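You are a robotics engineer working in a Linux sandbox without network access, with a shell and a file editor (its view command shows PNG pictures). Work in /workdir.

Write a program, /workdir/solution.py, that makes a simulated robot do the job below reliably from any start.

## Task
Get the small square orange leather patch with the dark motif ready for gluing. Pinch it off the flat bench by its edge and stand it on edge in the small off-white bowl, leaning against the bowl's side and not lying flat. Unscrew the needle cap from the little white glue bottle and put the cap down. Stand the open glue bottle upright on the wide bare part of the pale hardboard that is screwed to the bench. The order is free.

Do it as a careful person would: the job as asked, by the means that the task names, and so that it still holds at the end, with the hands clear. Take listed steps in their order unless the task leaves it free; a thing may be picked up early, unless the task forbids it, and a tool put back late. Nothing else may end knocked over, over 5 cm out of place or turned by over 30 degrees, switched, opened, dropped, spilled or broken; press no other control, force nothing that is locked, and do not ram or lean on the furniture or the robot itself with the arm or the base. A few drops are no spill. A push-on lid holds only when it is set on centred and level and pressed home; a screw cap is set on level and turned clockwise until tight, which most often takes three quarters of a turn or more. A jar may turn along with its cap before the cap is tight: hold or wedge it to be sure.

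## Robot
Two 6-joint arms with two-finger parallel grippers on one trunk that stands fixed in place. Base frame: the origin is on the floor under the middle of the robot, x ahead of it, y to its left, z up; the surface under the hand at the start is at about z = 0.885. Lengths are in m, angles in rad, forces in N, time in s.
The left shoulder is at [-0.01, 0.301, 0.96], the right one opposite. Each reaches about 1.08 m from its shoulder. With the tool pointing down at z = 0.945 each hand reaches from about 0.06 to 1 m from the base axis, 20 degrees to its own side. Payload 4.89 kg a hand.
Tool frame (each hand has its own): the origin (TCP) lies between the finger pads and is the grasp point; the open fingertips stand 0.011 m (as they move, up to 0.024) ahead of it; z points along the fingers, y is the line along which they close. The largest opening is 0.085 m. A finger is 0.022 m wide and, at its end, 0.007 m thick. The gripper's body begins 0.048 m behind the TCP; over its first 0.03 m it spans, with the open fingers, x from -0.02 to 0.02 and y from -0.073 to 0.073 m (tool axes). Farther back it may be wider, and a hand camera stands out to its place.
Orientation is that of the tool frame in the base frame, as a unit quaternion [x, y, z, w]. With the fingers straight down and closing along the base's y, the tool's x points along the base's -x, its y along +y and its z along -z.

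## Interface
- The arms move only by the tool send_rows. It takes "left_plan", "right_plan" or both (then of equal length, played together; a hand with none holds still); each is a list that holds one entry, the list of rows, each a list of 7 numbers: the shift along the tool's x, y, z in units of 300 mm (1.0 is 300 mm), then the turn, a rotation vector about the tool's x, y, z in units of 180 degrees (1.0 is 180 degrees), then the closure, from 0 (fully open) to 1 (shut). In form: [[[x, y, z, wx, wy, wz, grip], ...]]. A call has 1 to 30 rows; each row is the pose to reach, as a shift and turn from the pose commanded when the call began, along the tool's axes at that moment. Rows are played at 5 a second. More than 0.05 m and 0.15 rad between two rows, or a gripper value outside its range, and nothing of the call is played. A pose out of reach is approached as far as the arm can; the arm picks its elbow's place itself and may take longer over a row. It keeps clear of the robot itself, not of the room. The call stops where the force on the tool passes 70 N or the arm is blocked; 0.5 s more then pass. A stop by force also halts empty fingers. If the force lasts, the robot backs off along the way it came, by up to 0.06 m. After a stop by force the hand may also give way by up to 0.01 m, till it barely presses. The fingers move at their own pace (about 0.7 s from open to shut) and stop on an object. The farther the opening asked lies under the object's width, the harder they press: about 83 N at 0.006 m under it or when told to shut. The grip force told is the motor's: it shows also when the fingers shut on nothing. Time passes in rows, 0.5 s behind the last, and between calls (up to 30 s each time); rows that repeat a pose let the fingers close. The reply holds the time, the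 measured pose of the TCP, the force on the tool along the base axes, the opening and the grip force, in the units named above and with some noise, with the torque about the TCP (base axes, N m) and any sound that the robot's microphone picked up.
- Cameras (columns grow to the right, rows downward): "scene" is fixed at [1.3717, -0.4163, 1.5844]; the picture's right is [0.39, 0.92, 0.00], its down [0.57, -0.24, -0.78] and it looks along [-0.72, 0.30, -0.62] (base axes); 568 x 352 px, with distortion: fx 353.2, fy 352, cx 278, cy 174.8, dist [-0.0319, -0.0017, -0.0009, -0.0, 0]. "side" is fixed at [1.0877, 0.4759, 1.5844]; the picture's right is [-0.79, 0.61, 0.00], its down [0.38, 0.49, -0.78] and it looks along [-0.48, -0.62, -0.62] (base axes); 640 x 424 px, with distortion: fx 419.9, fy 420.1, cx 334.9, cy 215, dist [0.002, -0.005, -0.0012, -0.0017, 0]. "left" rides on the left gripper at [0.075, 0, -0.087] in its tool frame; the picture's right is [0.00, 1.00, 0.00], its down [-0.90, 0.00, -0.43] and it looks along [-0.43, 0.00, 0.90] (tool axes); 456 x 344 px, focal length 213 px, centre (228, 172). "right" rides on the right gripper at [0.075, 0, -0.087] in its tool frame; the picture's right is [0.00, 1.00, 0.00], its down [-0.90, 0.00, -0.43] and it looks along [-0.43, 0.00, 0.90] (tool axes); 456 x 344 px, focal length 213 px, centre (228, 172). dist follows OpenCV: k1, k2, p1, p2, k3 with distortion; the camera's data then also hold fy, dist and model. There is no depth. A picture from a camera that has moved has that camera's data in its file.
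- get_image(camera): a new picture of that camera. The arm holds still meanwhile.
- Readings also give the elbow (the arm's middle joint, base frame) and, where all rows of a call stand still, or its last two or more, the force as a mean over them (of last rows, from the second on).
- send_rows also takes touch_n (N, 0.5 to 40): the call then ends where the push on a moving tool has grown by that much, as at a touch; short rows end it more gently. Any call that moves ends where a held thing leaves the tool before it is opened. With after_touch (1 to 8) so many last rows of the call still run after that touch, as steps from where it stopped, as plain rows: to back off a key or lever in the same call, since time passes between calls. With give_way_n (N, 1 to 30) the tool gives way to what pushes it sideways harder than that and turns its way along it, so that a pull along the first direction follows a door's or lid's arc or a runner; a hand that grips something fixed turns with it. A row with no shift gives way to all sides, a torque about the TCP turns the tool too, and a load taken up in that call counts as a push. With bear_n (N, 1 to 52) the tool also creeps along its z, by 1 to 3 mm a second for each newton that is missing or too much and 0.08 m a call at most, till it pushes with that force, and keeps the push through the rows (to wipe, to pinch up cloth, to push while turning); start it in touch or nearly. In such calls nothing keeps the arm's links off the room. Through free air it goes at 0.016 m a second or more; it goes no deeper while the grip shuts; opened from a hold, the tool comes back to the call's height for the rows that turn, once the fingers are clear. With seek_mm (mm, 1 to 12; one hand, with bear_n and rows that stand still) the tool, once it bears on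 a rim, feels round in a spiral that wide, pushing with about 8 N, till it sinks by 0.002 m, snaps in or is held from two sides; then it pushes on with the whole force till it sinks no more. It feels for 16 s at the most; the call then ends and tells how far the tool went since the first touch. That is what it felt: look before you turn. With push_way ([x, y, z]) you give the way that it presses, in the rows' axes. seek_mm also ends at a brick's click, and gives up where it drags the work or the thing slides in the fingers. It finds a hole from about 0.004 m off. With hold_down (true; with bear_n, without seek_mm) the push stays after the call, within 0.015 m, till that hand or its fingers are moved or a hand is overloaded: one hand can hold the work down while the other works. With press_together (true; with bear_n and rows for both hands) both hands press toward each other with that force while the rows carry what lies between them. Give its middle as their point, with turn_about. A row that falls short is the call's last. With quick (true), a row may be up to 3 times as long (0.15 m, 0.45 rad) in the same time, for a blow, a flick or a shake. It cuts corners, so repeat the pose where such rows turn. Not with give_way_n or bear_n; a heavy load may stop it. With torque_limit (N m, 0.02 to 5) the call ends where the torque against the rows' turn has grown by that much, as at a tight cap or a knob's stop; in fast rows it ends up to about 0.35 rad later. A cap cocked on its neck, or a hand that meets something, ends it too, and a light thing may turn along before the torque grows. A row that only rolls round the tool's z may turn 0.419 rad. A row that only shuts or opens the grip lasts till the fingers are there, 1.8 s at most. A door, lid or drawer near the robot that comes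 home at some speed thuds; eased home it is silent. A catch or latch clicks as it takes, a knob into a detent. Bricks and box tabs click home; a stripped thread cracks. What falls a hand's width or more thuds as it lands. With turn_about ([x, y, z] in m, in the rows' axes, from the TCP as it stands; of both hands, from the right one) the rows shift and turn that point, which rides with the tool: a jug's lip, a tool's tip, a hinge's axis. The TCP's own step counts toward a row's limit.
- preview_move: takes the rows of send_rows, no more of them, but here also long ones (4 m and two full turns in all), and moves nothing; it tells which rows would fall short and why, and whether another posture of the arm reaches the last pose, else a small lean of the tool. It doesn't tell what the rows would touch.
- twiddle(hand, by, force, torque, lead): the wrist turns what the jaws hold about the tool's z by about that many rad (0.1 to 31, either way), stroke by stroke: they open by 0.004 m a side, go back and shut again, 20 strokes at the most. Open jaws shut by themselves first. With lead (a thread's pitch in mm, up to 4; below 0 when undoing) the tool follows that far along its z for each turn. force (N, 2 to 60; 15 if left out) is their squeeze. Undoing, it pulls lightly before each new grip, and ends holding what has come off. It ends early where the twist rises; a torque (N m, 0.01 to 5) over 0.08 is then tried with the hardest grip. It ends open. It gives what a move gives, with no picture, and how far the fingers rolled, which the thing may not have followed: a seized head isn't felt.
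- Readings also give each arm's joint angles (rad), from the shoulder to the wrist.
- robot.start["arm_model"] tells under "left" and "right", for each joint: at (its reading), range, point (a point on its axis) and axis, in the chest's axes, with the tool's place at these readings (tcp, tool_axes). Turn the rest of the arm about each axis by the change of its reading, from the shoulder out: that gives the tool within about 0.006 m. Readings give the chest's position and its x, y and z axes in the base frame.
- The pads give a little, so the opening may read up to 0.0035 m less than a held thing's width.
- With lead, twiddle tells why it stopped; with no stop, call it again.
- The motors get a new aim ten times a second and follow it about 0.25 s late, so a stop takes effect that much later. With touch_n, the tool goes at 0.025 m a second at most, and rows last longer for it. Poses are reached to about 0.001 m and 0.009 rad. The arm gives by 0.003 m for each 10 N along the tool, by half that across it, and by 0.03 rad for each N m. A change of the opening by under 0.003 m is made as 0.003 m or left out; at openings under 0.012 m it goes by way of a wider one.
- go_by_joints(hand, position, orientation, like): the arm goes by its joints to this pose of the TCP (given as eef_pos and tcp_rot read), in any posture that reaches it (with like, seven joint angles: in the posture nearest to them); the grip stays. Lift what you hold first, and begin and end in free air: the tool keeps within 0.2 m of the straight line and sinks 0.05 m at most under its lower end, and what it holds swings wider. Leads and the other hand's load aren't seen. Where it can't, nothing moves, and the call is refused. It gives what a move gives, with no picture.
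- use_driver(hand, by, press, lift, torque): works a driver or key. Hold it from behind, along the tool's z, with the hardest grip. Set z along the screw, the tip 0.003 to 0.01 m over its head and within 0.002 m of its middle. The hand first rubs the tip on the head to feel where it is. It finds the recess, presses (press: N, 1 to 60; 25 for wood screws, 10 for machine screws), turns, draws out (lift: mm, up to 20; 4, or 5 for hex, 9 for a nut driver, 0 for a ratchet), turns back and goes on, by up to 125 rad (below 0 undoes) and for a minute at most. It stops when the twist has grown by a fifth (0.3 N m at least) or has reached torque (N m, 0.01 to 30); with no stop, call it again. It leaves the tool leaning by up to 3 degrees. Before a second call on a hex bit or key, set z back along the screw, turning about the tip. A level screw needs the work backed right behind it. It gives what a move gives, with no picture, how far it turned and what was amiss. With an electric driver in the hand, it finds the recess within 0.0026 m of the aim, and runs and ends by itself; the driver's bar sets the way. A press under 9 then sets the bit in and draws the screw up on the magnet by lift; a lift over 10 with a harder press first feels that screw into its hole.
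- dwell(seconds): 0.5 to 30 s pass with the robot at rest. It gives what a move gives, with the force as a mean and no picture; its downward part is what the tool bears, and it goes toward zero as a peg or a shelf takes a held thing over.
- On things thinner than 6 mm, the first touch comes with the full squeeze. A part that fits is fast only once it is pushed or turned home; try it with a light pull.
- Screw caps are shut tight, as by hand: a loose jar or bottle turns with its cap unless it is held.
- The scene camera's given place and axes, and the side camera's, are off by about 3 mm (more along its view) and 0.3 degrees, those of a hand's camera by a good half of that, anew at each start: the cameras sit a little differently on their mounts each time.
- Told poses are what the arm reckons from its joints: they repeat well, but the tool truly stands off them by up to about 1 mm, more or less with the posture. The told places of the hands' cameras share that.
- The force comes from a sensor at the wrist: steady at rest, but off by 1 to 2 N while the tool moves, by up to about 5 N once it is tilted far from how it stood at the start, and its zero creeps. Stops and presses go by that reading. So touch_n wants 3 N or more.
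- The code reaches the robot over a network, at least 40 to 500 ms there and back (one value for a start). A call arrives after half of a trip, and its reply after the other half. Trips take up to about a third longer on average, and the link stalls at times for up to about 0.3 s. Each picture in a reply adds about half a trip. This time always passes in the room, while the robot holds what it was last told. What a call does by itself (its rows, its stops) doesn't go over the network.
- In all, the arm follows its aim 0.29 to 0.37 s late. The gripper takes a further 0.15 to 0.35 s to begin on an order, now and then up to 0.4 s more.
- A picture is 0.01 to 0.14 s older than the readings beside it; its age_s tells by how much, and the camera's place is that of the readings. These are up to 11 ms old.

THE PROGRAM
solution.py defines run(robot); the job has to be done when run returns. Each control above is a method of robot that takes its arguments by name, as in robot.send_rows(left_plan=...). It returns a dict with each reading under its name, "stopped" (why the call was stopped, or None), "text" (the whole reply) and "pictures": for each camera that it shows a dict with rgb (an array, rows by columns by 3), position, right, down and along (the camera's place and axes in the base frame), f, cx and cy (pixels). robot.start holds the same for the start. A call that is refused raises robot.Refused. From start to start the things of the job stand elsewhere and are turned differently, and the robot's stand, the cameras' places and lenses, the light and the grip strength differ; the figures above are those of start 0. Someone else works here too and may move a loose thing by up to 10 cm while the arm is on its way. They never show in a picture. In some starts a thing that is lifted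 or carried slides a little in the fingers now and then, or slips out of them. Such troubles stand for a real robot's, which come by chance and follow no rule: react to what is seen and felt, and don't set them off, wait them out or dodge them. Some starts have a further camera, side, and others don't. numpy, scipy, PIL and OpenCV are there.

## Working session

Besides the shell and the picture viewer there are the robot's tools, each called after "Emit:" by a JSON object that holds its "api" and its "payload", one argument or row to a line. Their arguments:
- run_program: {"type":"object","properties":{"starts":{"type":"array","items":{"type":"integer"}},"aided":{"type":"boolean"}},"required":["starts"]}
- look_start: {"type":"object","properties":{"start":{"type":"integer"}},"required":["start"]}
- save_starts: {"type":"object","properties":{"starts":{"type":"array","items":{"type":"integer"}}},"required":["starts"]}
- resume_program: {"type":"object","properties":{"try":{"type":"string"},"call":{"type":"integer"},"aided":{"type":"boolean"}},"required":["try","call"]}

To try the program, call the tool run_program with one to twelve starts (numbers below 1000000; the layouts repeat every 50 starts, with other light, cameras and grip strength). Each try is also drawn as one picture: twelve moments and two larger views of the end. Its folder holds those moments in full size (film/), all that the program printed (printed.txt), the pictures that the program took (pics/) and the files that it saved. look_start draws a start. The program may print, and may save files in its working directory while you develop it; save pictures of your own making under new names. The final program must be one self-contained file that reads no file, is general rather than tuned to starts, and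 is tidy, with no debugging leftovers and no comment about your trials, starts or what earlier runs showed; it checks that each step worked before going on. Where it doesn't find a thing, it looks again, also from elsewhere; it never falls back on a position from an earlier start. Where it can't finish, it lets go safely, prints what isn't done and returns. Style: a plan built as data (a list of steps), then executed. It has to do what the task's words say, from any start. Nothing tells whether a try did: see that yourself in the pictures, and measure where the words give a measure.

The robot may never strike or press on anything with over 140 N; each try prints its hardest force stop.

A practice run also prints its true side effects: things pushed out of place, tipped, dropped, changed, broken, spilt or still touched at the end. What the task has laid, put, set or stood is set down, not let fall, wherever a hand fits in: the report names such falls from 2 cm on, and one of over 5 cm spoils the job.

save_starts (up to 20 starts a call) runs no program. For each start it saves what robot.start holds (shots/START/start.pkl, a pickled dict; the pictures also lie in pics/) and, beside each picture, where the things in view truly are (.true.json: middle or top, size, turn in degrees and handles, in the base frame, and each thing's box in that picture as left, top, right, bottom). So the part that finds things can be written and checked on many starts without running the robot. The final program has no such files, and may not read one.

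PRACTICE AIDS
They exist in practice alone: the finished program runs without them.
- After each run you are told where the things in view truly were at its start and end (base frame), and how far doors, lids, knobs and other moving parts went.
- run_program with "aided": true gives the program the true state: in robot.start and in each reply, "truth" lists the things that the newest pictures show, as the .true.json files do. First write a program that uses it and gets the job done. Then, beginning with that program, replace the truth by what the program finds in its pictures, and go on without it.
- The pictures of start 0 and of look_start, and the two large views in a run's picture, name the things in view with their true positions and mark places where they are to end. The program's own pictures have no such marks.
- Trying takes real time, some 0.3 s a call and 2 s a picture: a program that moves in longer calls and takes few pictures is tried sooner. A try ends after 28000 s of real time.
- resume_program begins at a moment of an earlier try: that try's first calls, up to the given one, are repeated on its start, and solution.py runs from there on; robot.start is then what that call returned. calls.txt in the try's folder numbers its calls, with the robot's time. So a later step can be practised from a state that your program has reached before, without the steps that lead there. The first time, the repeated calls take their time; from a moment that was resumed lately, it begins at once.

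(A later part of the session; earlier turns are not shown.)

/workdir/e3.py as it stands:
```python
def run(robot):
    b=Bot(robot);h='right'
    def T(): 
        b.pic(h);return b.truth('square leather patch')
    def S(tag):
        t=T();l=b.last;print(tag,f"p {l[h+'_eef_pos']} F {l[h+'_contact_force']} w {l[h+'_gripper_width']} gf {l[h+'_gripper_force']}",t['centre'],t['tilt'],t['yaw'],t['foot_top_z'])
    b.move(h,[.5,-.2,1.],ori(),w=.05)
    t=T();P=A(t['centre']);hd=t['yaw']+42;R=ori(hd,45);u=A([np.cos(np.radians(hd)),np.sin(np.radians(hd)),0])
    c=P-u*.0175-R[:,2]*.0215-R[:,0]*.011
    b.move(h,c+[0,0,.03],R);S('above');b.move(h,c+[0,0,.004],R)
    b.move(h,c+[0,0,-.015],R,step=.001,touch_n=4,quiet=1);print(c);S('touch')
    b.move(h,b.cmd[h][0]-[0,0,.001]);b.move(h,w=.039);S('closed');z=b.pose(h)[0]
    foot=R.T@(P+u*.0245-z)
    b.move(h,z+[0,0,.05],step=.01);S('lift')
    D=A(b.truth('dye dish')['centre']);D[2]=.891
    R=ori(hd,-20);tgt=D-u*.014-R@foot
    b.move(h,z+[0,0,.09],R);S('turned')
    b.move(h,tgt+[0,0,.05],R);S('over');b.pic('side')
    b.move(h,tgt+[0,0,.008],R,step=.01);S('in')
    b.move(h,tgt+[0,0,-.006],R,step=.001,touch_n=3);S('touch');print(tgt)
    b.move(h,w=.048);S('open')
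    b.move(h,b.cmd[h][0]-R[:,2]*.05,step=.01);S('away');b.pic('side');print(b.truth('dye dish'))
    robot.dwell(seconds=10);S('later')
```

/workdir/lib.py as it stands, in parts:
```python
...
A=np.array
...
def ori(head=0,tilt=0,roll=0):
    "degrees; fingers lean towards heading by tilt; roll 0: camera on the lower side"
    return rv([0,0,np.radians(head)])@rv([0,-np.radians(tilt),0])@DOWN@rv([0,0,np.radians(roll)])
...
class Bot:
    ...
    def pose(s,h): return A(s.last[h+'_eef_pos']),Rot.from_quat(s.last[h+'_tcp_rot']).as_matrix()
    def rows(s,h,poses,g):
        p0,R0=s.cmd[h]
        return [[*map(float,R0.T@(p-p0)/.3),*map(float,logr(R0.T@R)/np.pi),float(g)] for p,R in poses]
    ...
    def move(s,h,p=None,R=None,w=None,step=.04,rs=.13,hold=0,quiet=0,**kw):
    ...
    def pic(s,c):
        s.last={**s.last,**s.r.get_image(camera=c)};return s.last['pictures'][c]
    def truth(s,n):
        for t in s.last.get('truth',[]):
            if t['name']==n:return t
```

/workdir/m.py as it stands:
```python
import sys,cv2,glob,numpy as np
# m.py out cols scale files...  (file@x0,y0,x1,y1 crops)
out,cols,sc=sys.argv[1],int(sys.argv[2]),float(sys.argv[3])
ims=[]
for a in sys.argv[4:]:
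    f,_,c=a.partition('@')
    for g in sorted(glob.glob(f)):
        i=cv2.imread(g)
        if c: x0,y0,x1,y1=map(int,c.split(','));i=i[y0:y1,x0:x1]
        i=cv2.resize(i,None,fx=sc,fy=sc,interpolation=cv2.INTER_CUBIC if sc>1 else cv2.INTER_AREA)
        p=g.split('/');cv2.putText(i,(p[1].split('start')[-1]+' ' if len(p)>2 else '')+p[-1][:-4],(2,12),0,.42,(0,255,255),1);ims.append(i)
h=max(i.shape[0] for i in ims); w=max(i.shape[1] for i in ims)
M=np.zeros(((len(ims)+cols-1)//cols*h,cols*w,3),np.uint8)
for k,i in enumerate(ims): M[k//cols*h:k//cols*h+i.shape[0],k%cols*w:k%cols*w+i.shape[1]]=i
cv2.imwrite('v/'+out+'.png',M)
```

Emit:
{"api": "run_program", "payload": {
  "starts": [0],
  "aided": true
}}

```text
start 0: the program ran to its end; ended at 39 s after 28 calls; force stops 0; side effects: none; picture: runs/010_start0/film.png
truly, at the start (base frame, m): square leather patch middle [0.518, -0.206, 0.886], turned -45.0 degrees; dye dish middle [0.361, -0.402, 0.903], turned 79.0 degrees; glue bottle middle [0.988, 0.091, 0.923], turned -90.0 degrees; bare hardboard top [0.76, -0.425, 0.888], turned -90.0 degrees; lever punch ram middle [0.76, -0.675, 1.066], slid to -0.0 (shut 0.0, open 0.036); lever punch lever middle [0.788, -0.729, 1.221], turned to -0.0 degrees (shut 0.0, open 90.0); rosette tooling stamp middle [0.725, -0.556, 0.893], turned -90.0 degrees; luggage tag blank middle [0.705, -0.815, 0.887], turned -80.0 degrees; sandpaper piece middle [0.905, -0.512, 0.888], its own corners [[0.877, -0.504, 0.888], [0.899, -0.543, 0.888], [0.933, -0.518, 0.888], [0.911, -0.482, 0.888]], 100% lying open
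truly, at the end (base frame, m): square leather patch middle [0.36, -0.403, 0.898], turned -51.0 degrees; dye dish middle [0.361, -0.402, 0.903], turned 79.0 degrees; glue bottle middle [0.988, 0.091, 0.923], turned -90.0 degrees; bare hardboard top [0.76, -0.425, 0.888], turned -90.0 degrees; rosette tooling stamp middle [0.725, -0.556, 0.893], turned -90.0 degrees; top drawer middle [0.516, -0.745, 0.752], slid to 0.0 (shut 0.0, open 0.475)
truly, parts that move: lever punch ram slides from 0 (shut) to 36 (open) mm: -0 at the start, -0 to -0 on the way, -0 at the end; lever punch lever turns from 0 (shut) to 90 (open) degrees: -0 at the start, -0 to -0 on the way, -0 at the end; top drawer slides from 0 (shut) to 475 (open) mm: 0 at the start, 0 to 0 on the way, 0 at the end
above p [0.4931, -0.2052, 0.9386] F [1.2, 0.4, 2.2] w 0.0504 gf 0.0 [0.518, -0.206, 0.886] 0 -45.0 [0.885, 0.887]
[ 0.4931 -0.2047  0.909 ]
touch p [0.4931, -0.2043, 0.9074] F [1.3, 0.3, 3.2] w 0.0504 gf 0.1 [0.518, -0.206, 0.886] 0 -45.0 [0.885, 0.887]
closed p [0.4929, -0.2042, 0.9088] F [1.0, -0.4, 7.2] w 0.0418 gf 20.3 [0.519, -0.205, 0.886] 0 -46.0 [0.885, 0.887]
lift p [0.4929, -0.2044, 0.9588] F [1.0, 0.4, 1.9] w 0.0418 gf 20.5 [0.518, -0.206, 0.936] 0 -46.0 [0.935, 0.938]
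turned p [0.4931, -0.2048, 0.9981] F [-0.7, 0.6, -1.0] w 0.0418 gf 20.7 [0.484, -0.204, 0.965] 65 -69.0 [0.925, 1.005]
over p [0.3471, -0.4013, 0.9953] F [-0.4, 0.4, -1.0] w 0.0418 gf 20.6 [0.338, -0.4, 0.962] 65 -69.0 [0.922, 1.003]
in p [0.3476, -0.4013, 0.9533] F [-0.4, 0.4, -1.1] w 0.0418 gf 20.5 [0.338, -0.401, 0.92] 65 -69.0 [0.88, 0.961]
  stop: right stopped in row 11 (right hand): the force on the tool changed by as much as was asked; the commanded pose now lies on the row's line, as far along as the tool got [ 0.3475 -0.4011  0.9458] aim [ 0.3467 -0.4008  0.9396] []
touch p [0.3475, -0.4011, 0.9458] F [-0.9, 0.4, -0.2] w 0.0418 gf 20.5 [0.338, -0.401, 0.913] 65 -69.0 [0.872, 0.953]
[ 0.3467 -0.4008  0.9456]
open p [0.3475, -0.4011, 0.9458] F [-0.9, 0.2, -0.6] w 0.049 gf 0.4 [0.36, -0.403, 0.898] 19 -51.0 [0.883, 0.913]
away p [0.3638, -0.4019, 0.9926] F [-1.1, 0.2, -1.5] w 0.049 gf 0.1 [0.36, -0.403, 0.898] 19 -51.0 [0.883, 0.913]
{'name': 'dye dish', 'centre': [0.361, -0.402, 0.903], 'size': [0.076, 0.074, 0.035], 'yaw': 79.0, 'tilt': 0, 'foot_top_z': [0.885, 0.92]}
later p [0.3638, -0.4019, 0.9926] F [-1.1, 0.2, -1.5] w 0.049 gf 0.1 [0.36, -0.403, 0.898] 19 -51.0 [0.883, 0.913]
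```

```bash
cd /workdir; R=runs/010_start0/pics; ls $R | grep png | tr '\n' ' '; python3 m.py a 4 2.2 "$R/00[3-9]_right.png@110,90,340,310" "$R/0[1-9]?_right.png@110,90,340,310"
```

```text
000_left.png 000_right.png 000_scene.png 000_side.png 002_right.png 005_right.png 008_right.png 012_right.png 014_right.png 017_right.png 019_right.png 020_side.png 023_right.png 025_right.png 027_right.png 030_right.png 031_side.png 034_right.png 
```

View /workdir/v/a.png

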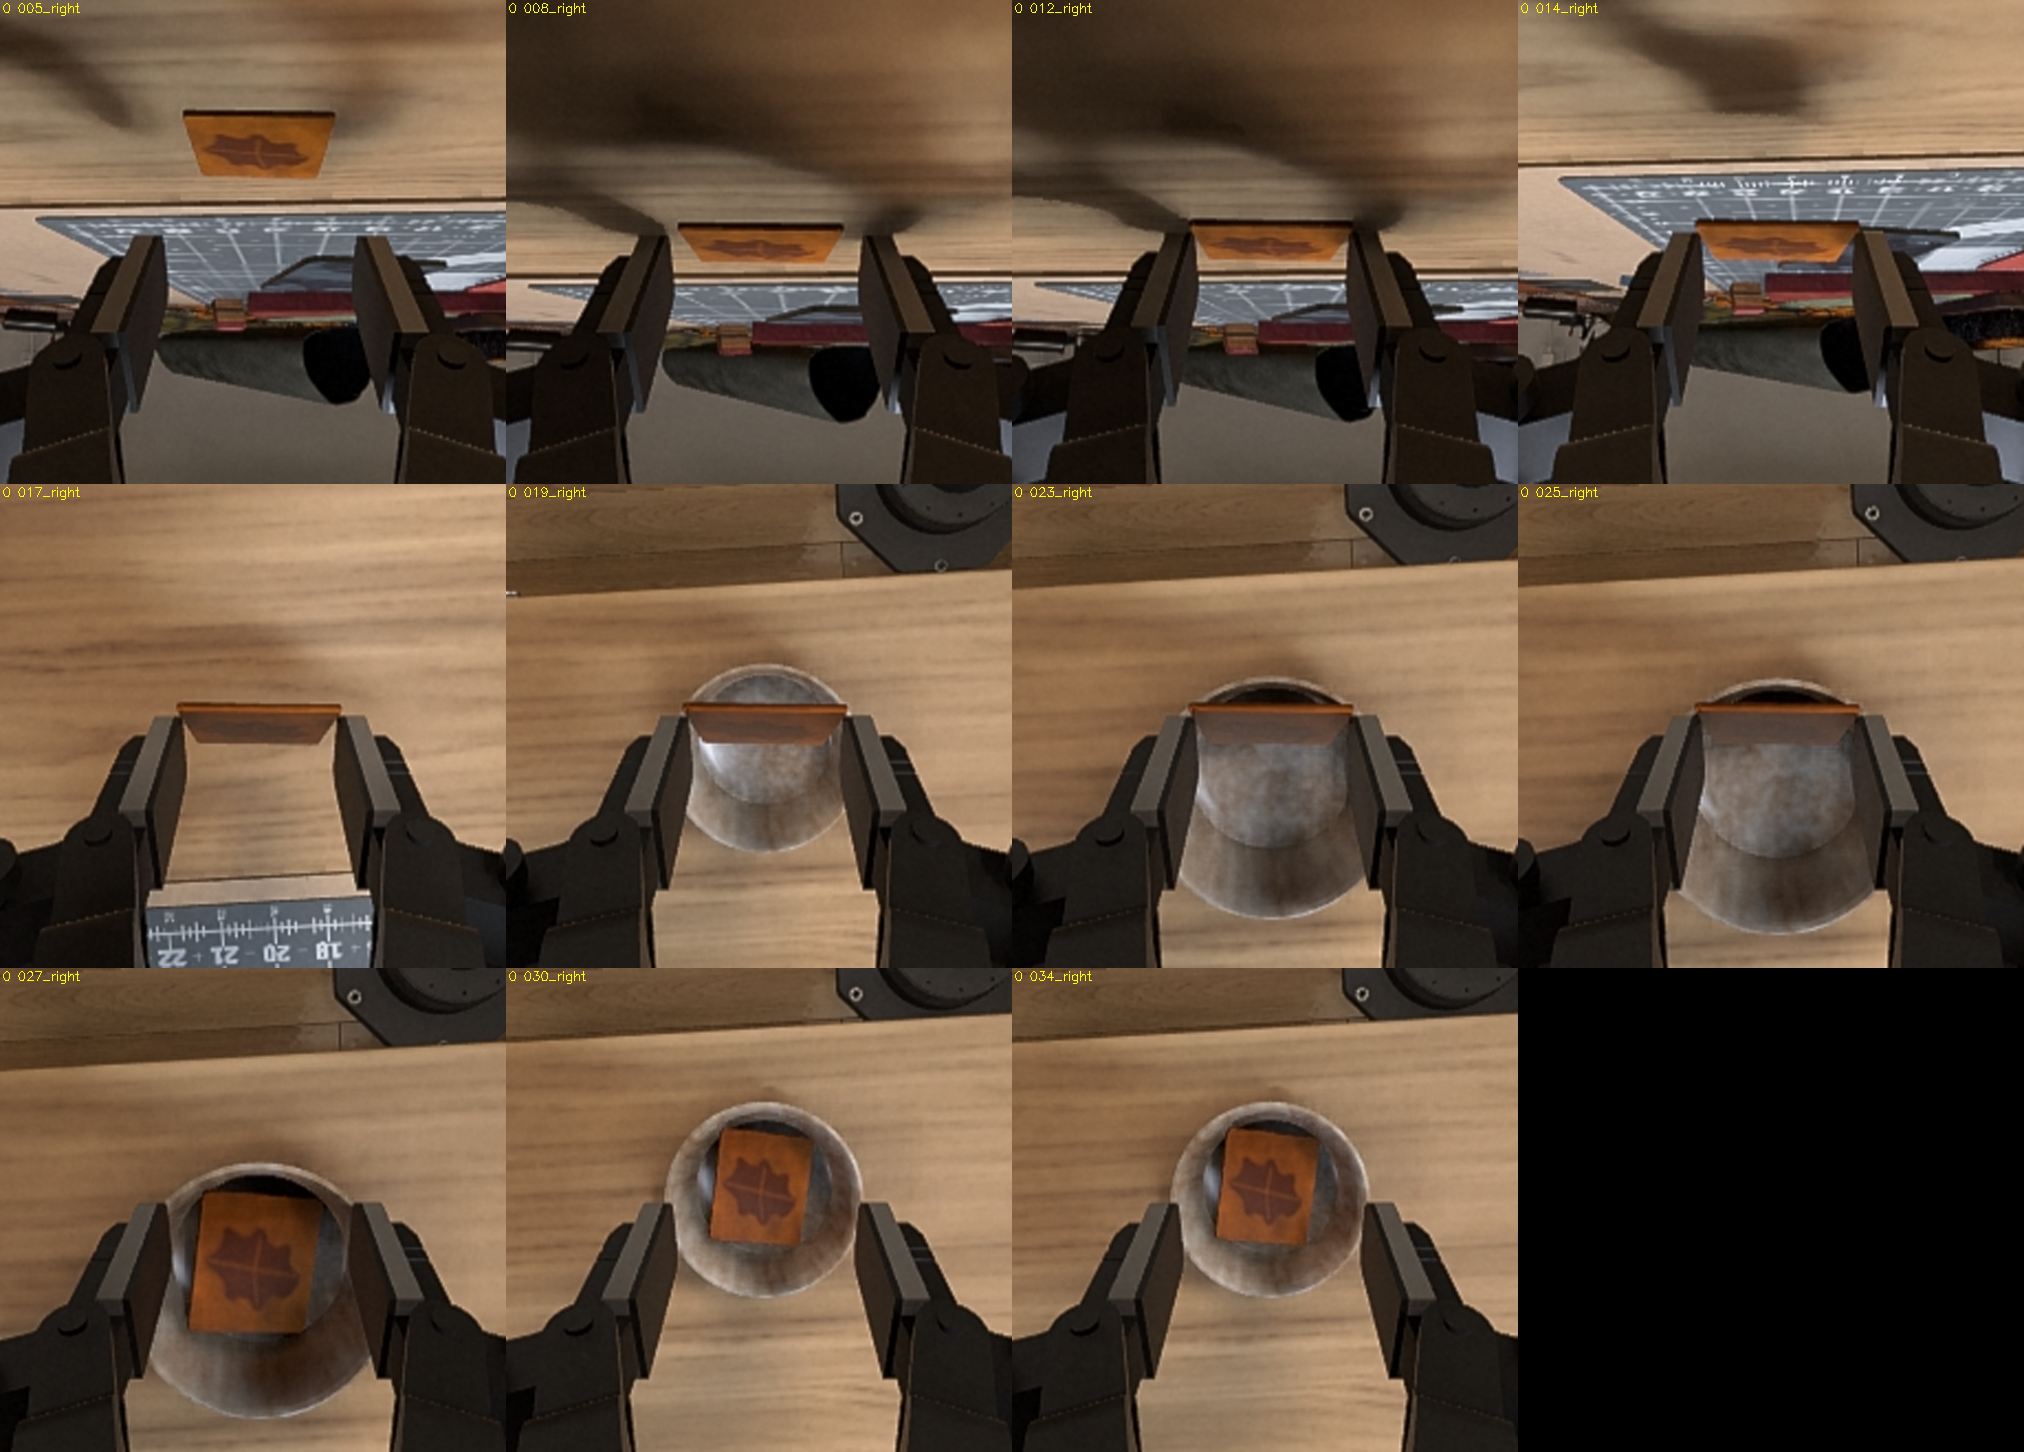

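```bash
cd /workdir; python3 - <<'E'
s=open('e3.py').read()
i=s.index("    R=ori(hd,-20)")
s=s[:i]+'''    b.move(h,z+[0,0,.09],ori(hd,-33));first=1
    for lam,d in ((12,.019),(14,.019),(16,.018),(18,.017),(20,.016),(22,.015)):
        R=ori(hd,-45+lam);tgt=D-u*d-R@foot;print('case',lam,d)
        if first:b.move(h,tgt+[0,0,.05],R);first=0
        b.move(h,tgt+[0,0,.004],R,step=.01)
        b.move(h,tgt+[0,0,-.004],R,step=.001,touch_n=3,quiet=1);S(' touch')
        b.move(h,w=.047);S(' open');robot.dwell(seconds=10);S(' later');print(b.truth('dye dish')['centre'],tgt)
        if b.truth('square leather patch')['tilt']<50:break
        b.move(h,w=.039);b.move(h,b.cmd[h][0]+[0,0,.004]);S(' again')
    b.move(h,b.cmd[h][0]-R[:,2]*.05,step=.01)
'''
s=s.replace("S('above');","").replace("print(c);S('touch')","").replace("S('lift')","T()")
open('e3.py','w').write(s)
E
cat lib.py e3.py > solution.py
```

```text
(no output)
```

Emit:
{"api": "run_program", "payload": {
  "starts": [0],
  "aided": true
}}

```text
start 0: the program ran to its end; ended at 71 s after 40 calls; force stops 0; side effects: none; picture: runs/011_start0/film.png
truly, at the start (base frame, m): square leather patch middle [0.518, -0.206, 0.886], turned -45.0 degrees; dye dish middle [0.361, -0.402, 0.903], turned 79.0 degrees; glue bottle middle [0.988, 0.091, 0.923], turned -90.0 degrees; bare hardboard top [0.76, -0.425, 0.888], turned -90.0 degrees; lever punch ram middle [0.76, -0.675, 1.066], slid to -0.0 (shut 0.0, open 0.036); lever punch lever middle [0.788, -0.729, 1.221], turned to -0.0 degrees (shut 0.0, open 90.0); rosette tooling stamp middle [0.725, -0.556, 0.893], turned -90.0 degrees; luggage tag blank middle [0.705, -0.815, 0.887], turned -80.0 degrees; sandpaper piece middle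 [0.905, -0.512, 0.888], its own corners [[0.877, -0.504, 0.888], [0.899, -0.543, 0.888], [0.933, -0.518, 0.888], [0.911, -0.482, 0.888]], 100% lying open
truly, at the end (base frame, m): square leather patch middle [0.359, -0.402, 0.9], turned -43.0 degrees; dye dish middle [0.361, -0.402, 0.903], turned 79.0 degrees; glue bottle middle [0.988, 0.091, 0.923], turned -90.0 degrees; bare hardboard top [0.76, -0.425, 0.888], turned -90.0 degrees; rosette tooling stamp middle [0.725, -0.556, 0.893], turned -90.0 degrees
truly, parts that move: lever punch ram slides from 0 (shut) to 36 (open) mm: -0 at the start, -0 to -0 on the way, -0 at the end; lever punch lever turns from 0 (shut) to 90 (open) degrees: -0 at the start, -0 to -0 on the way, -0 at the end
closed p [0.4926, -0.205, 0.9086] F [-0.5, 1.1, 7.7] w 0.0418 gf 20.3 [0.518, -0.206, 0.886] 0 -46.0 [0.885, 0.887]
case 12 0.019
 touch p [0.354, -0.4023, 0.9442] F [-0.9, 0.4, -1.5] w 0.0418 gf 20.6 [0.337, -0.401, 0.914] 78 -80.0 [0.871, 0.957]
 open p [0.354, -0.4023, 0.9442] F [-1.1, 0.5, -1.6] w 0.0475 gf 0.0 [0.338, -0.402, 0.912] 73 -68.0 [0.87, 0.954]
 later p [0.354, -0.4023, 0.9442] F [-1.1, 0.5, -1.6] w 0.0475 gf 0.0 [0.338, -0.402, 0.912] 73 -67.0 [0.87, 0.954]
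[0.361, -0.402, 0.903] [ 0.3537 -0.4019  0.9445]
 again p [0.354, -0.4023, 0.949] F [-1.4, 0.5, -1.7] w 0.0389 gf 0.0 [0.338, -0.4, 0.912] 70 -69.0 [0.871, 0.953]
case 14 0.019
 touch p [0.3522, -0.4018, 0.9414] F [-1.2, 0.7, -1.4] w 0.0389 gf 0.1 [0.342, -0.4, 0.91] 57 -59.0 [0.873, 0.947]
 open p [0.3522, -0.4018, 0.9415] F [-1.2, 0.8, -1.5] w 0.0475 gf 0.1 [0.342, -0.4, 0.91] 57 -59.0 [0.873, 0.947]
 later p [0.3522, -0.4018, 0.9415] F [-1.2, 0.8, -1.5] w 0.0475 gf 0.1 [0.342, -0.4, 0.91] 57 -59.0 [0.873, 0.947]
[0.361, -0.402, 0.903] [ 0.3518 -0.4019  0.9449]
 again p [0.3514, -0.4013, 0.9451] F [-1.1, 0.3, -1.6] w 0.0389 gf 0.1 [0.359, -0.402, 0.9] 18 -43.0 [0.885, 0.914]
case 16 0.018
 touch p [0.3513, -0.4013, 0.9411] F [-1.1, 0.5, -1.2] w 0.0389 gf 0.0 [0.359, -0.402, 0.9] 18 -43.0 [0.885, 0.914]
 open p [0.3513, -0.4013, 0.9411] F [-1.0, 0.5, -1.2] w 0.0475 gf 0.1 [0.359, -0.402, 0.9] 18 -43.0 [0.885, 0.914]
 later p [0.3513, -0.4013, 0.9411] F [-1.0, 0.5, -1.2] w 0.0475 gf 0.1 [0.359, -0.402, 0.9] 18 -43.0 [0.885, 0.914]
[0.361, -0.402, 0.903] [ 0.351  -0.4018  0.9452]
```

```bash
cd /workdir
cat > e4.py <<'E'
def run(robot):
    b=Bot(robot);h='left'
    def S(tag,h='left'):
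        b.pic(h);l=b.last;t=b.truth('glue bottle');c=b.truth('needle cap')
        print(tag,f"p {l[h+'_eef_pos']} F {l[h+'_contact_force']} w {l[h+'_gripper_width']} gf {l[h+'_gripper_force']} q {l[h+'_joint angles']}",t['centre'],t['tilt'],t['yaw'],c and (c['centre'],c['yaw']))
    b.move('right',[.45,-.55,1.2],ori())
    B=A([.988,.091,.89]);R=ori(-25,45)
    g=B+[0,0,.038]-R[:,2]*.012
    b.move(h,g-R[:,2]*.2,R,w=.044);b.move(h,g-R[:,2]*.06);S('pre');B=A(b.truth('glue bottle')['centre'])-[0,0,.033];g=B+[0,0,.038]-R[:,2]*.012
    b.move(h,g,step=.01,touch_n=5);S('at');b.pic('side')
    b.move(h,w=.027);S('closed')
    off=R.T@(B-b.pose(h)[0])
    b.move(h,g+[-.01,.005,.03],step=.01);S('lift')
    b.move(h,[.78,.12,g[2]+.04]);S('back')
    H=A([.69,-.395,.888]);R=ori(-58,45);p=H-R@off
    b.move(h,p+[0,0,.04],R);S('over')
    b.move(h,p+[0,0,.005],step=.01);b.move(h,p-[0,0,.005],step=.001,touch_n=3);S('down')
    b.move(h,w=.044);S('open')
    H=A(b.truth('glue bottle')['centre'])-[0,0,.033]
    R=ori(-58,55);u=R[:,2]*[1,1,0];u/=np.linalg.norm(u);p=H-u*.016+[0,0,.028]
    b.move(h,p,R,step=.005,rs=.03,touch_n=5);S('low');b.pic('side');b.pic('scene')
    b.move(h,w=.026);S('hold')
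    R=ori(-58);print(robot.preview_move(right_plan=[b.rows('right',[(H+[0,0,.2],R),(H+[0,0,.083],R)]+[(H+[0,0,.083],ori(-58+a)) for a in(-45,0,45,90)],.7)])['text'])
    b.move('right',H+[0,0,.2],R,w=.028);b.move('right',H+[0,0,.13]);S('above','right')
    b.move('right',H+[0,0,.083],step=.005,touch_n=5);S('on','right');S('');b.pic('side');b.pic('scene')
E
cat lib.py e4.py > solution.py
```

```text
(no output)
```

Emit:
{"api": "run_program", "payload": {
  "starts": [0],
  "aided": true
}}

```text
start 0: the program ran to its end; ended at 35 s after 35 calls; force stops 0; side effects: glue bottle is still touched; picture: runs/012_start0/film.png
truly, at the start (base frame, m): square leather patch middle [0.518, -0.206, 0.886], turned -45.0 degrees; dye dish middle [0.361, -0.402, 0.903], turned 79.0 degrees; glue bottle middle [0.988, 0.091, 0.923], turned -90.0 degrees; bare hardboard top [0.76, -0.425, 0.888], turned -90.0 degrees; lever punch ram middle [0.76, -0.675, 1.066], slid to -0.0 (shut 0.0, open 0.036); lever punch lever middle [0.788, -0.729, 1.221], turned to -0.0 degrees (shut 0.0, open 90.0); rosette tooling stamp middle [0.725, -0.556, 0.893], turned -90.0 degrees; luggage tag blank middle [0.705, -0.815, 0.887], turned -80.0 degrees; sandpaper piece middle [0.905, -0.512, 0.888], its own corners [[0.877, -0.504, 0.888], [0.899, -0.543, 0.888], [0.933, -0.518, 0.888], [0.911, -0.482, 0.888]], 100% lying open
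truly, at the end (base frame, m): square leather patch middle [0.518, -0.206, 0.886], turned -45.0 degrees; dye dish middle [0.361, -0.402, 0.903], turned 79.0 degrees; glue bottle middle [0.691, -0.396, 0.921], turned -124.0 degrees; bare hardboard top [0.76, -0.425, 0.888], turned -90.0 degrees; needle cap middle [0.691, -0.394, 0.966], turned -124.0 degrees; rosette tooling stamp middle [0.725, -0.556, 0.893], turned -90.0 degrees; camouflage wallet blank middle [0.778, -0.154, 0.892], turned -104.0 degrees; sandpaper piece middle [0.905, -0.512, 0.888], its own corners [[0.877, -0.504, 0.888], [0.899, -0.543, 0.888], [0.933, -0.518, 0.888], [0.911, -0.482, 0.888]], 100% lying open; sandpaper strip middle [0.975, -0.396, 0.894], its own corners [[0.933, -0.389, 0.888], [0.911, -0.407, 0.888], [1.032, -0.429, 0.888], [1.008, -0.382, 0.888]], 77% lying open; lever punch ram middle [0.76, -0.675, 1.066], slid to -0.0 (shut 0.0, open 0.036); leather tab middle [1.01, -0.278, 0.891], turned -103.0 degrees; leather tab middle [1.011, -0.277, 0.898], turned -104.0 degrees; leather tab middle [1.011, -0.276, 0.9], turned -103.0 degrees; leather tab middle [1.011, -0.275, 0.911], turned -104.0 degrees; leather tab middle [1.011, -0.273, 0.921], turned -104.0 degrees; leather tab middle [1.011, -0.276, 0.904], turned -103.0 degrees
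truly, parts that move: lever punch ram slides from 0 (shut) to 36 (open) mm: -0 at the start, -0 to -0 on the way, -0 at the end; lever punch lever turns from 0 (shut) to 90 (open) degrees: -0 at the start, -0 to -0 on the way, -0 at the end; sanding drum turns from 0 (shut) to 360 (open) degrees: 0 at the start, 0 to 0 on the way, 0 at the end
[0.988, 0.091, 0.923] 0 -90.0 ([0.988, 0.092, 0.967], -90.0)
at p [0.9803, 0.0946, 0.9366] F [0.6, -0.3, 0.6] w 0.0439 gf 0.0 q [0.152, 1.009, 0.0, 0.951, 2.726, 1.367, -0.202] [0.988, 0.091, 0.923] 0 -90.0 ([0.988, 0.092, 0.967], -90.0)
closed p [0.9802, 0.0947, 0.9368] F [0.5, -0.3, 1.0] w 0.0295 gf 23.0 q [0.15, 1.009, 0.0, 0.951, 2.726, 1.365, -0.202] [0.988, 0.09, 0.923] 0 -90.0 ([0.988, 0.092, 0.967], -90.0)
lift p [0.9708, 0.0998, 0.9671] F [0.9, -0.6, -0.4] w 0.0295 gf 23.1 q [0.147, 0.948, 0.0, 0.988, 2.702, 1.363, -0.206] [0.979, 0.096, 0.953] 0 -90.0 ([0.979, 0.097, 0.998], -90.0)
back p [0.7804, 0.1208, 0.9765] F [1.0, -0.4, 0.6] w 0.0295 gf 23.2 q [0.159, 0.538, 0.0, 1.717, 3.028, 1.372, -0.195] [0.788, 0.117, 0.962] 0 -90.0 ([0.788, 0.118, 1.007], -90.0)
over p [0.6853, -0.3878, 0.9755] F [0.7, -0.9, -0.4] w 0.0295 gf 23.3 q [0.735, 1.121, 0.0, 0.623, 2.508, 1.375, -0.197] [0.69, -0.395, 0.961] 0 -123.0 ([0.691, -0.394, 1.006], -123.0)
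  stop: left stopped in row 9 (left hand): the force on the tool changed by as much as was asked; the commanded pose now lies on the row's line, as far along as the tool got [ 0.6863 -0.3877  0.9353] aim [ 0.6855 -0.3876  0.9298] []
down p [0.6863, -0.3877, 0.9353] F [0.8, -1.1, 1.1] w 0.0295 gf 23.8 q [0.733, 1.154, 0.0, 0.661, 2.585, 1.377, -0.199] [0.691, -0.396, 0.921] 0 -123.0 ([0.691, -0.394, 0.966], -123.0)
open p [0.6862, -0.3878, 0.9353] F [0.5, -0.9, 0.2] w 0.0439 gf 0.0 q [0.733, 1.154, 0.0, 0.661, 2.585, 1.377, -0.199] [0.691, -0.395, 0.921] 0 -123.0 ([0.692, -0.394, 0.966], -123.0)
low p [0.6821, -0.3809, 0.9165] F [1.0, -1.1, 0.1] w 0.0439 gf 0.0 q [0.721, 1.152, 0.0, 0.831, 2.918, 1.332, -0.173] [0.691, -0.395, 0.921] 0 -123.0 ([0.692, -0.394, 0.966], -123.0)
hold p [0.6821, -0.381, 0.9166] F [0.9, -1.0, 0.2] w 0.0295 gf 31.7 q [0.721, 1.152, 0.0, 0.831, 2.918, 1.332, -0.173] [0.691, -0.396, 0.921] 0 -124.0 ([0.692, -0.394, 0.966], -124.0)
every row is in reach
above p [0.6908, -0.3945, 1.0185] F [0.0, 0.4, 0.2] w 0.0277 gf 0.0 q [-0.175, 0.33, 0.0, 1.504, 1.836, 1.569, 0.84] [0.691, -0.396, 0.921] 0 -124.0 ([0.691, -0.394, 0.966], -124.0)
on p [0.691, -0.3947, 0.9712] F [-0.3, -0.2, 0.3] w 0.0277 gf 0.0 q [-0.175, 0.367, 0.0, 1.581, 1.948, 1.569, 0.84] [0.691, -0.396, 0.921] 0 -124.0 ([0.691, -0.394, 0.966], -124.0)
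 p [0.6819, -0.3811, 0.9166] F [0.8, -1.1, -0.2] w 0.0295 gf 31.2 q [0.721, 1.152, 0.0, 0.831, 2.918, 1.332, -0.173] [0.691, -0.396, 0.921] 0 -124.0 ([0.691, -0.394, 0.966], -124.0)
```

```bash
cd /workdir; R=runs/012_start0/pics; ls $R | grep png | tr '\n' ' '; tail -3 runs/012_start0/calls.txt; python3 m.py a 3 1.2 $(ls $R/*.png | sed -n '6,7p' ) $(ls $R/*.png | tail -9 | grep -v scene)
```

```text
000_left.png 000_right.png 000_scene.png 000_side.png 005_left.png 007_left.png 008_side.png 011_left.png 013_left.png 015_left.png 018_left.png 021_left.png 024_left.png 026_left.png 027_side.png 028_scene.png 030_left.png 034_right.png 037_right.png 038_left.png 039_side.png 040_scene.png 33 34.8 s get_image
34 34.9 s get_image
35 35.0 s get_image
```

View /workdir/v/a.png

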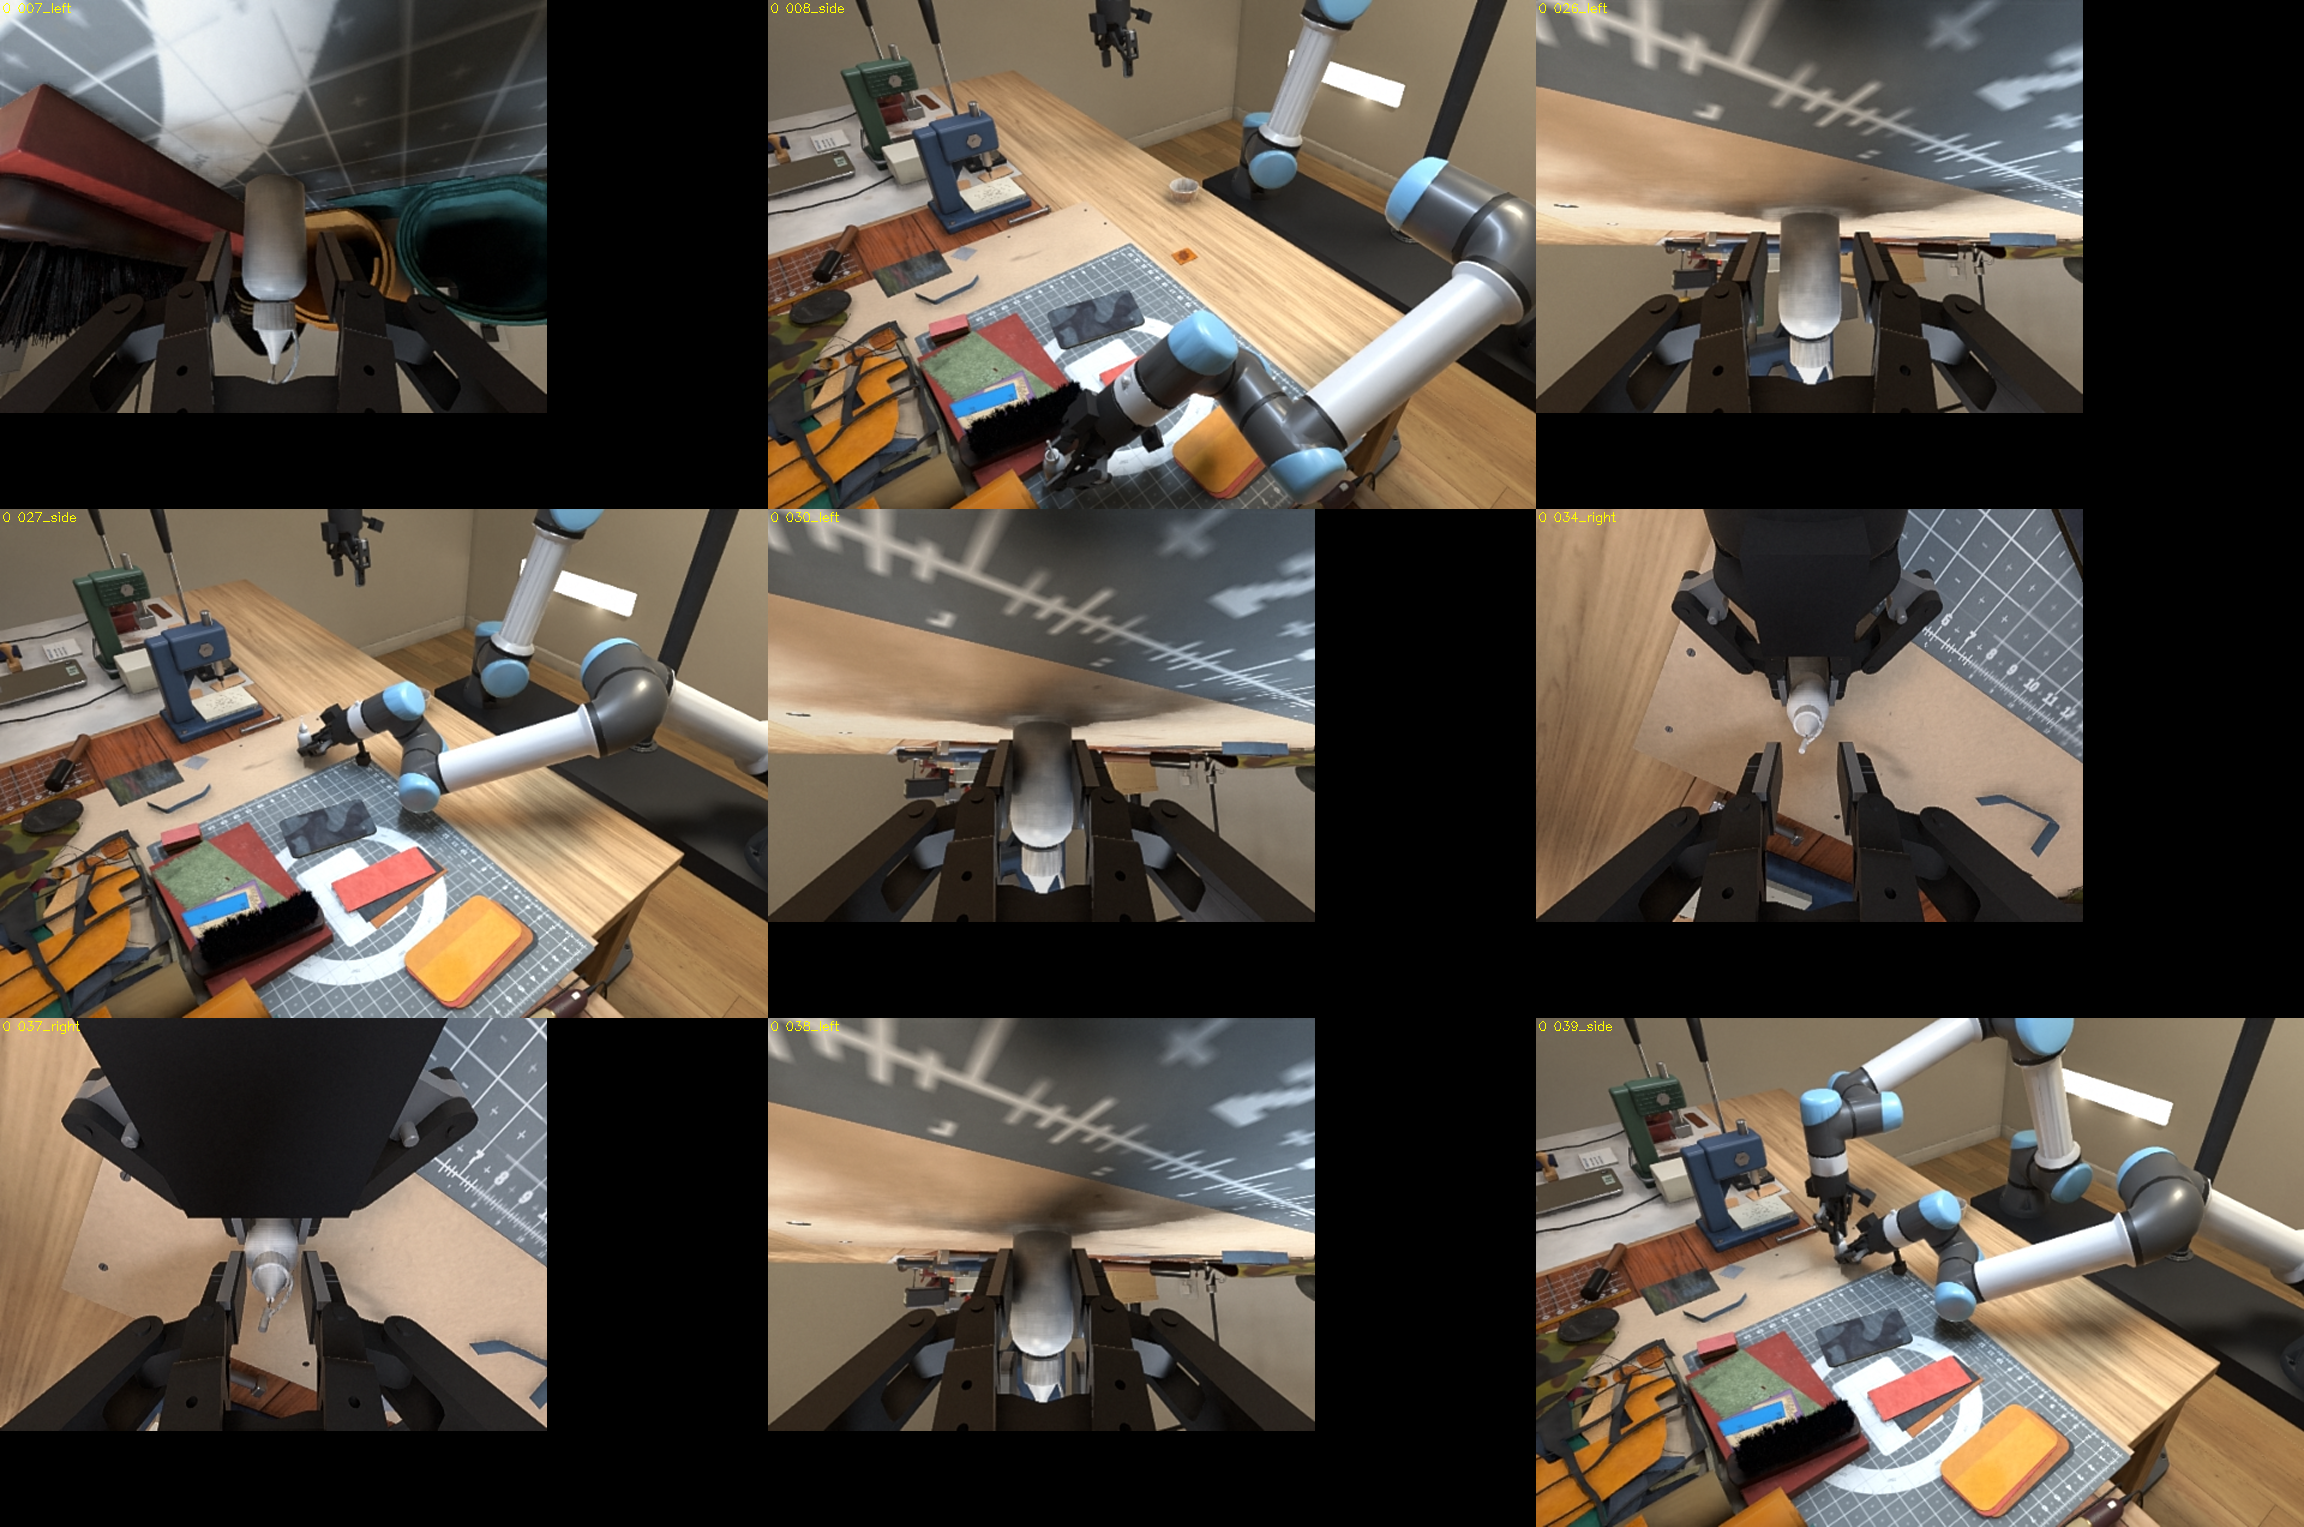

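```bash
cd /workdir; cat > e5.py <<'E'
def run(robot):
    st=robot.start
    if 'right_eef_pos' not in st: robot.start={**st,**robot.dwell(seconds=.5)}
    b=Bot(robot);h='right'
    def S(tag):
        b.pic(h);l=b.last;t=b.truth('glue bottle');c=b.truth('needle cap')
        print(tag,f"z {l[h+'_eef_pos'][2]} F {l[h+'_contact_force']} M {l[h+'_moment'][2]} FL {l['left_contact_force']} w {l[h+'_gripper_width']} gf {l[h+'_gripper_force']}",t['centre'],t['tilt'],t['yaw'],c and (c['centre'],c['yaw']))
    p=b.cmd[h][0].copy()
    for k in range(9):
        b.move(h,p,ori(-58-45),w=.028,rs=.3)
        b.move(h,w=.013);S('grip')
        b.move(h,p+[0,0,.0005],ori(-58+45),rs=.15,torque_limit=2);S(' turn')
        b.move(h,p+[0,0,.005],step=.001,touch_n=5,quiet=1);S(' pull')
        if not b.last['stopped']:break
        b.move(h,p);b.move(h,w=.028)
    b.move(h,p+[0,0,.04],step=.01,touch_n=5);S('up');b.pic('left')
E
cat lib.py e5.py > solution.py
```

```text
(no output)
```

Emit:
{"api": "resume_program", "payload": {
  "try": "012_start0",
  "call": 35,
  "aided": true
}}

```text
start 0: the program ran to its end; ended at 45 s after 10 calls; force stops 0; side effects: glue bottle is still touched; glue bottle/cap is still touched; picture: runs/013_start0/film.png
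truly, at the start (base frame, m): square leather patch middle [0.518, -0.206, 0.886], turned -45.0 degrees; dye dish middle [0.361, -0.402, 0.903], turned 79.0 degrees; glue bottle middle [0.988, 0.091, 0.923], turned -90.0 degrees; bare hardboard top [0.76, -0.425, 0.888], turned -90.0 degrees; lever punch ram middle [0.76, -0.675, 1.066], slid to -0.0 (shut 0.0, open 0.036); lever punch lever middle [0.788, -0.729, 1.221], turned to -0.0 degrees (shut 0.0, open 90.0); rosette tooling stamp middle [0.725, -0.556, 0.893], turned -90.0 degrees; luggage tag blank middle [0.705, -0.815, 0.887], turned -80.0 degrees; sandpaper piece middle [0.905, -0.512, 0.888], its own corners [[0.877, -0.504, 0.888], [0.899, -0.543, 0.888], [0.933, -0.518, 0.888], [0.911, -0.482, 0.888]], 100% lying open
truly, at the end (base frame, m): square leather patch middle [0.518, -0.206, 0.886], turned -45.0 degrees; dye dish middle [0.361, -0.402, 0.903], turned 79.0 degrees; glue bottle middle [0.691, -0.396, 0.925], turned -124.0 degrees; bare hardboard top [0.76, -0.425, 0.888], turned -90.0 degrees; needle cap middle [0.69, -0.394, 0.971], turned -37.0 degrees; rosette tooling stamp middle [0.725, -0.556, 0.893], turned -90.0 degrees; camouflage wallet blank middle [0.778, -0.154, 0.892], turned -104.0 degrees; sandpaper piece middle [0.905, -0.512, 0.888], its own corners [[0.877, -0.504, 0.888], [0.899, -0.543, 0.888], [0.933, -0.518, 0.888], [0.911, -0.482, 0.888]], 100% lying open; sandpaper strip middle [0.975, -0.396, 0.894], its own corners [[0.933, -0.389, 0.888], [0.911, -0.407, 0.888], [1.032, -0.429, 0.888], [1.008, -0.382, 0.888]], 77% lying open; lever punch ram middle [0.76, -0.675, 1.066], slid to -0.0 (shut 0.0, open 0.036); leather tab middle [1.011, -0.277, 0.898], turned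 -104.0 degrees; leather tab middle [1.01, -0.278, 0.891], turned -103.0 degrees; leather tab middle [1.011, -0.276, 0.9], turned -103.0 degrees; leather tab middle [1.011, -0.275, 0.911], turned -104.0 degrees; leather tab middle [1.011, -0.276, 0.904], turned -103.0 degrees; leather tab middle [1.011, -0.273, 0.921], turned -104.0 degrees
truly, parts that move: lever punch ram slides from 0 (shut) to 36 (open) mm: -0 at the start, -0 to -0 on the way, -0 at the end; lever punch lever turns from 0 (shut) to 90 (open) degrees: -0 at the start, -0 to -0 on the way, -0 at the end; sanding drum turns from 0 (shut) to 360 (open) degrees: 0 at the start, 0 to 0 on the way, 0 at the end
grip z 0.9716 F [-0.5, 0.3, 0.1] M 0.02 FL [1.5, -0.8, 0.1] w 0.0184 gf 48.5 [0.691, -0.396, 0.921] 0 -124.0 ([0.692, -0.394, 0.966], -124.0)
 turn z 0.9726 F [-1.4, -0.4, 2.6] M -0.01 FL [3.4, -0.5, 0.2] w 0.018 gf 48.5 [0.691, -0.395, 0.921] 0 -124.0 ([0.69, -0.394, 0.967], -37.0)
 pull z 0.9739 F [-2.9, -1.1, -2.9] M 0.0 FL [3.3, 0.3, 2.4] w 0.018 gf 48.7 [0.692, -0.395, 0.923] 0 -124.0 ([0.69, -0.394, 0.969], -37.0)
  stop: right stopped in row 2 (right hand): the force on the tool changed by as much as was asked; the commanded pose now lies on the row's line, as far along as the tool got [ 0.6899 -0.3953  0.9764] aim [ 0.6911 -0.3947  1.0114] []
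up z 0.9764 F [-1.4, 0.1, -1.4] M 0.0 FL [1.7, -0.3, 1.2] w 0.018 gf 48.0 [0.691, -0.396, 0.925] 0 -124.0 ([0.69, -0.394, 0.971], -37.0)
```

```bash
cd /workdir; cat > e5.py <<'E'
def run(robot):
    st=robot.start
    if 'right_eef_pos' not in st: robot.start={**st,**robot.dwell(seconds=.5)}
    b=Bot(robot);h='right'
    def S(tag):
        b.pic(h);l=b.last;t=b.truth('glue bottle');c=b.truth('needle cap')
        print(tag,f"z {l[h+'_eef_pos'][2]} zl {l['left_eef_pos'][2]} F {l[h+'_contact_force']} FL {l['left_contact_force']} w {l[h+'_gripper_width']}",t['centre'][2],t['tilt'],t['yaw'],c and (c['centre'][2],c['yaw']))
    p=b.cmd[h][0].copy()
    for k in range(9):
        b.move(h,p,ori(-58-45),w=.028,rs=.3)
        b.move(h,w=.013)
        b.move(h,p+[0,0,.0006],ori(-58+45),rs=.15,torque_limit=2);S(' turn')
        b.move(h,p+[0,0,.006],step=.003,hold=4,quiet=1);S(' pull')
        if b.truth('needle cap')['centre'][2]-b.truth('glue bottle')['centre'][2]>.0445+k*.0008+.003:break
        p[2]+=.0006
        b.move(h,p);b.move(h,w=.028)
    b.move(h,p+[0,0,.04],step=.01,touch_n=5);S('up');b.pic('left')
E
cat lib.py e5.py > solution.py
```

```text
(no output)
```

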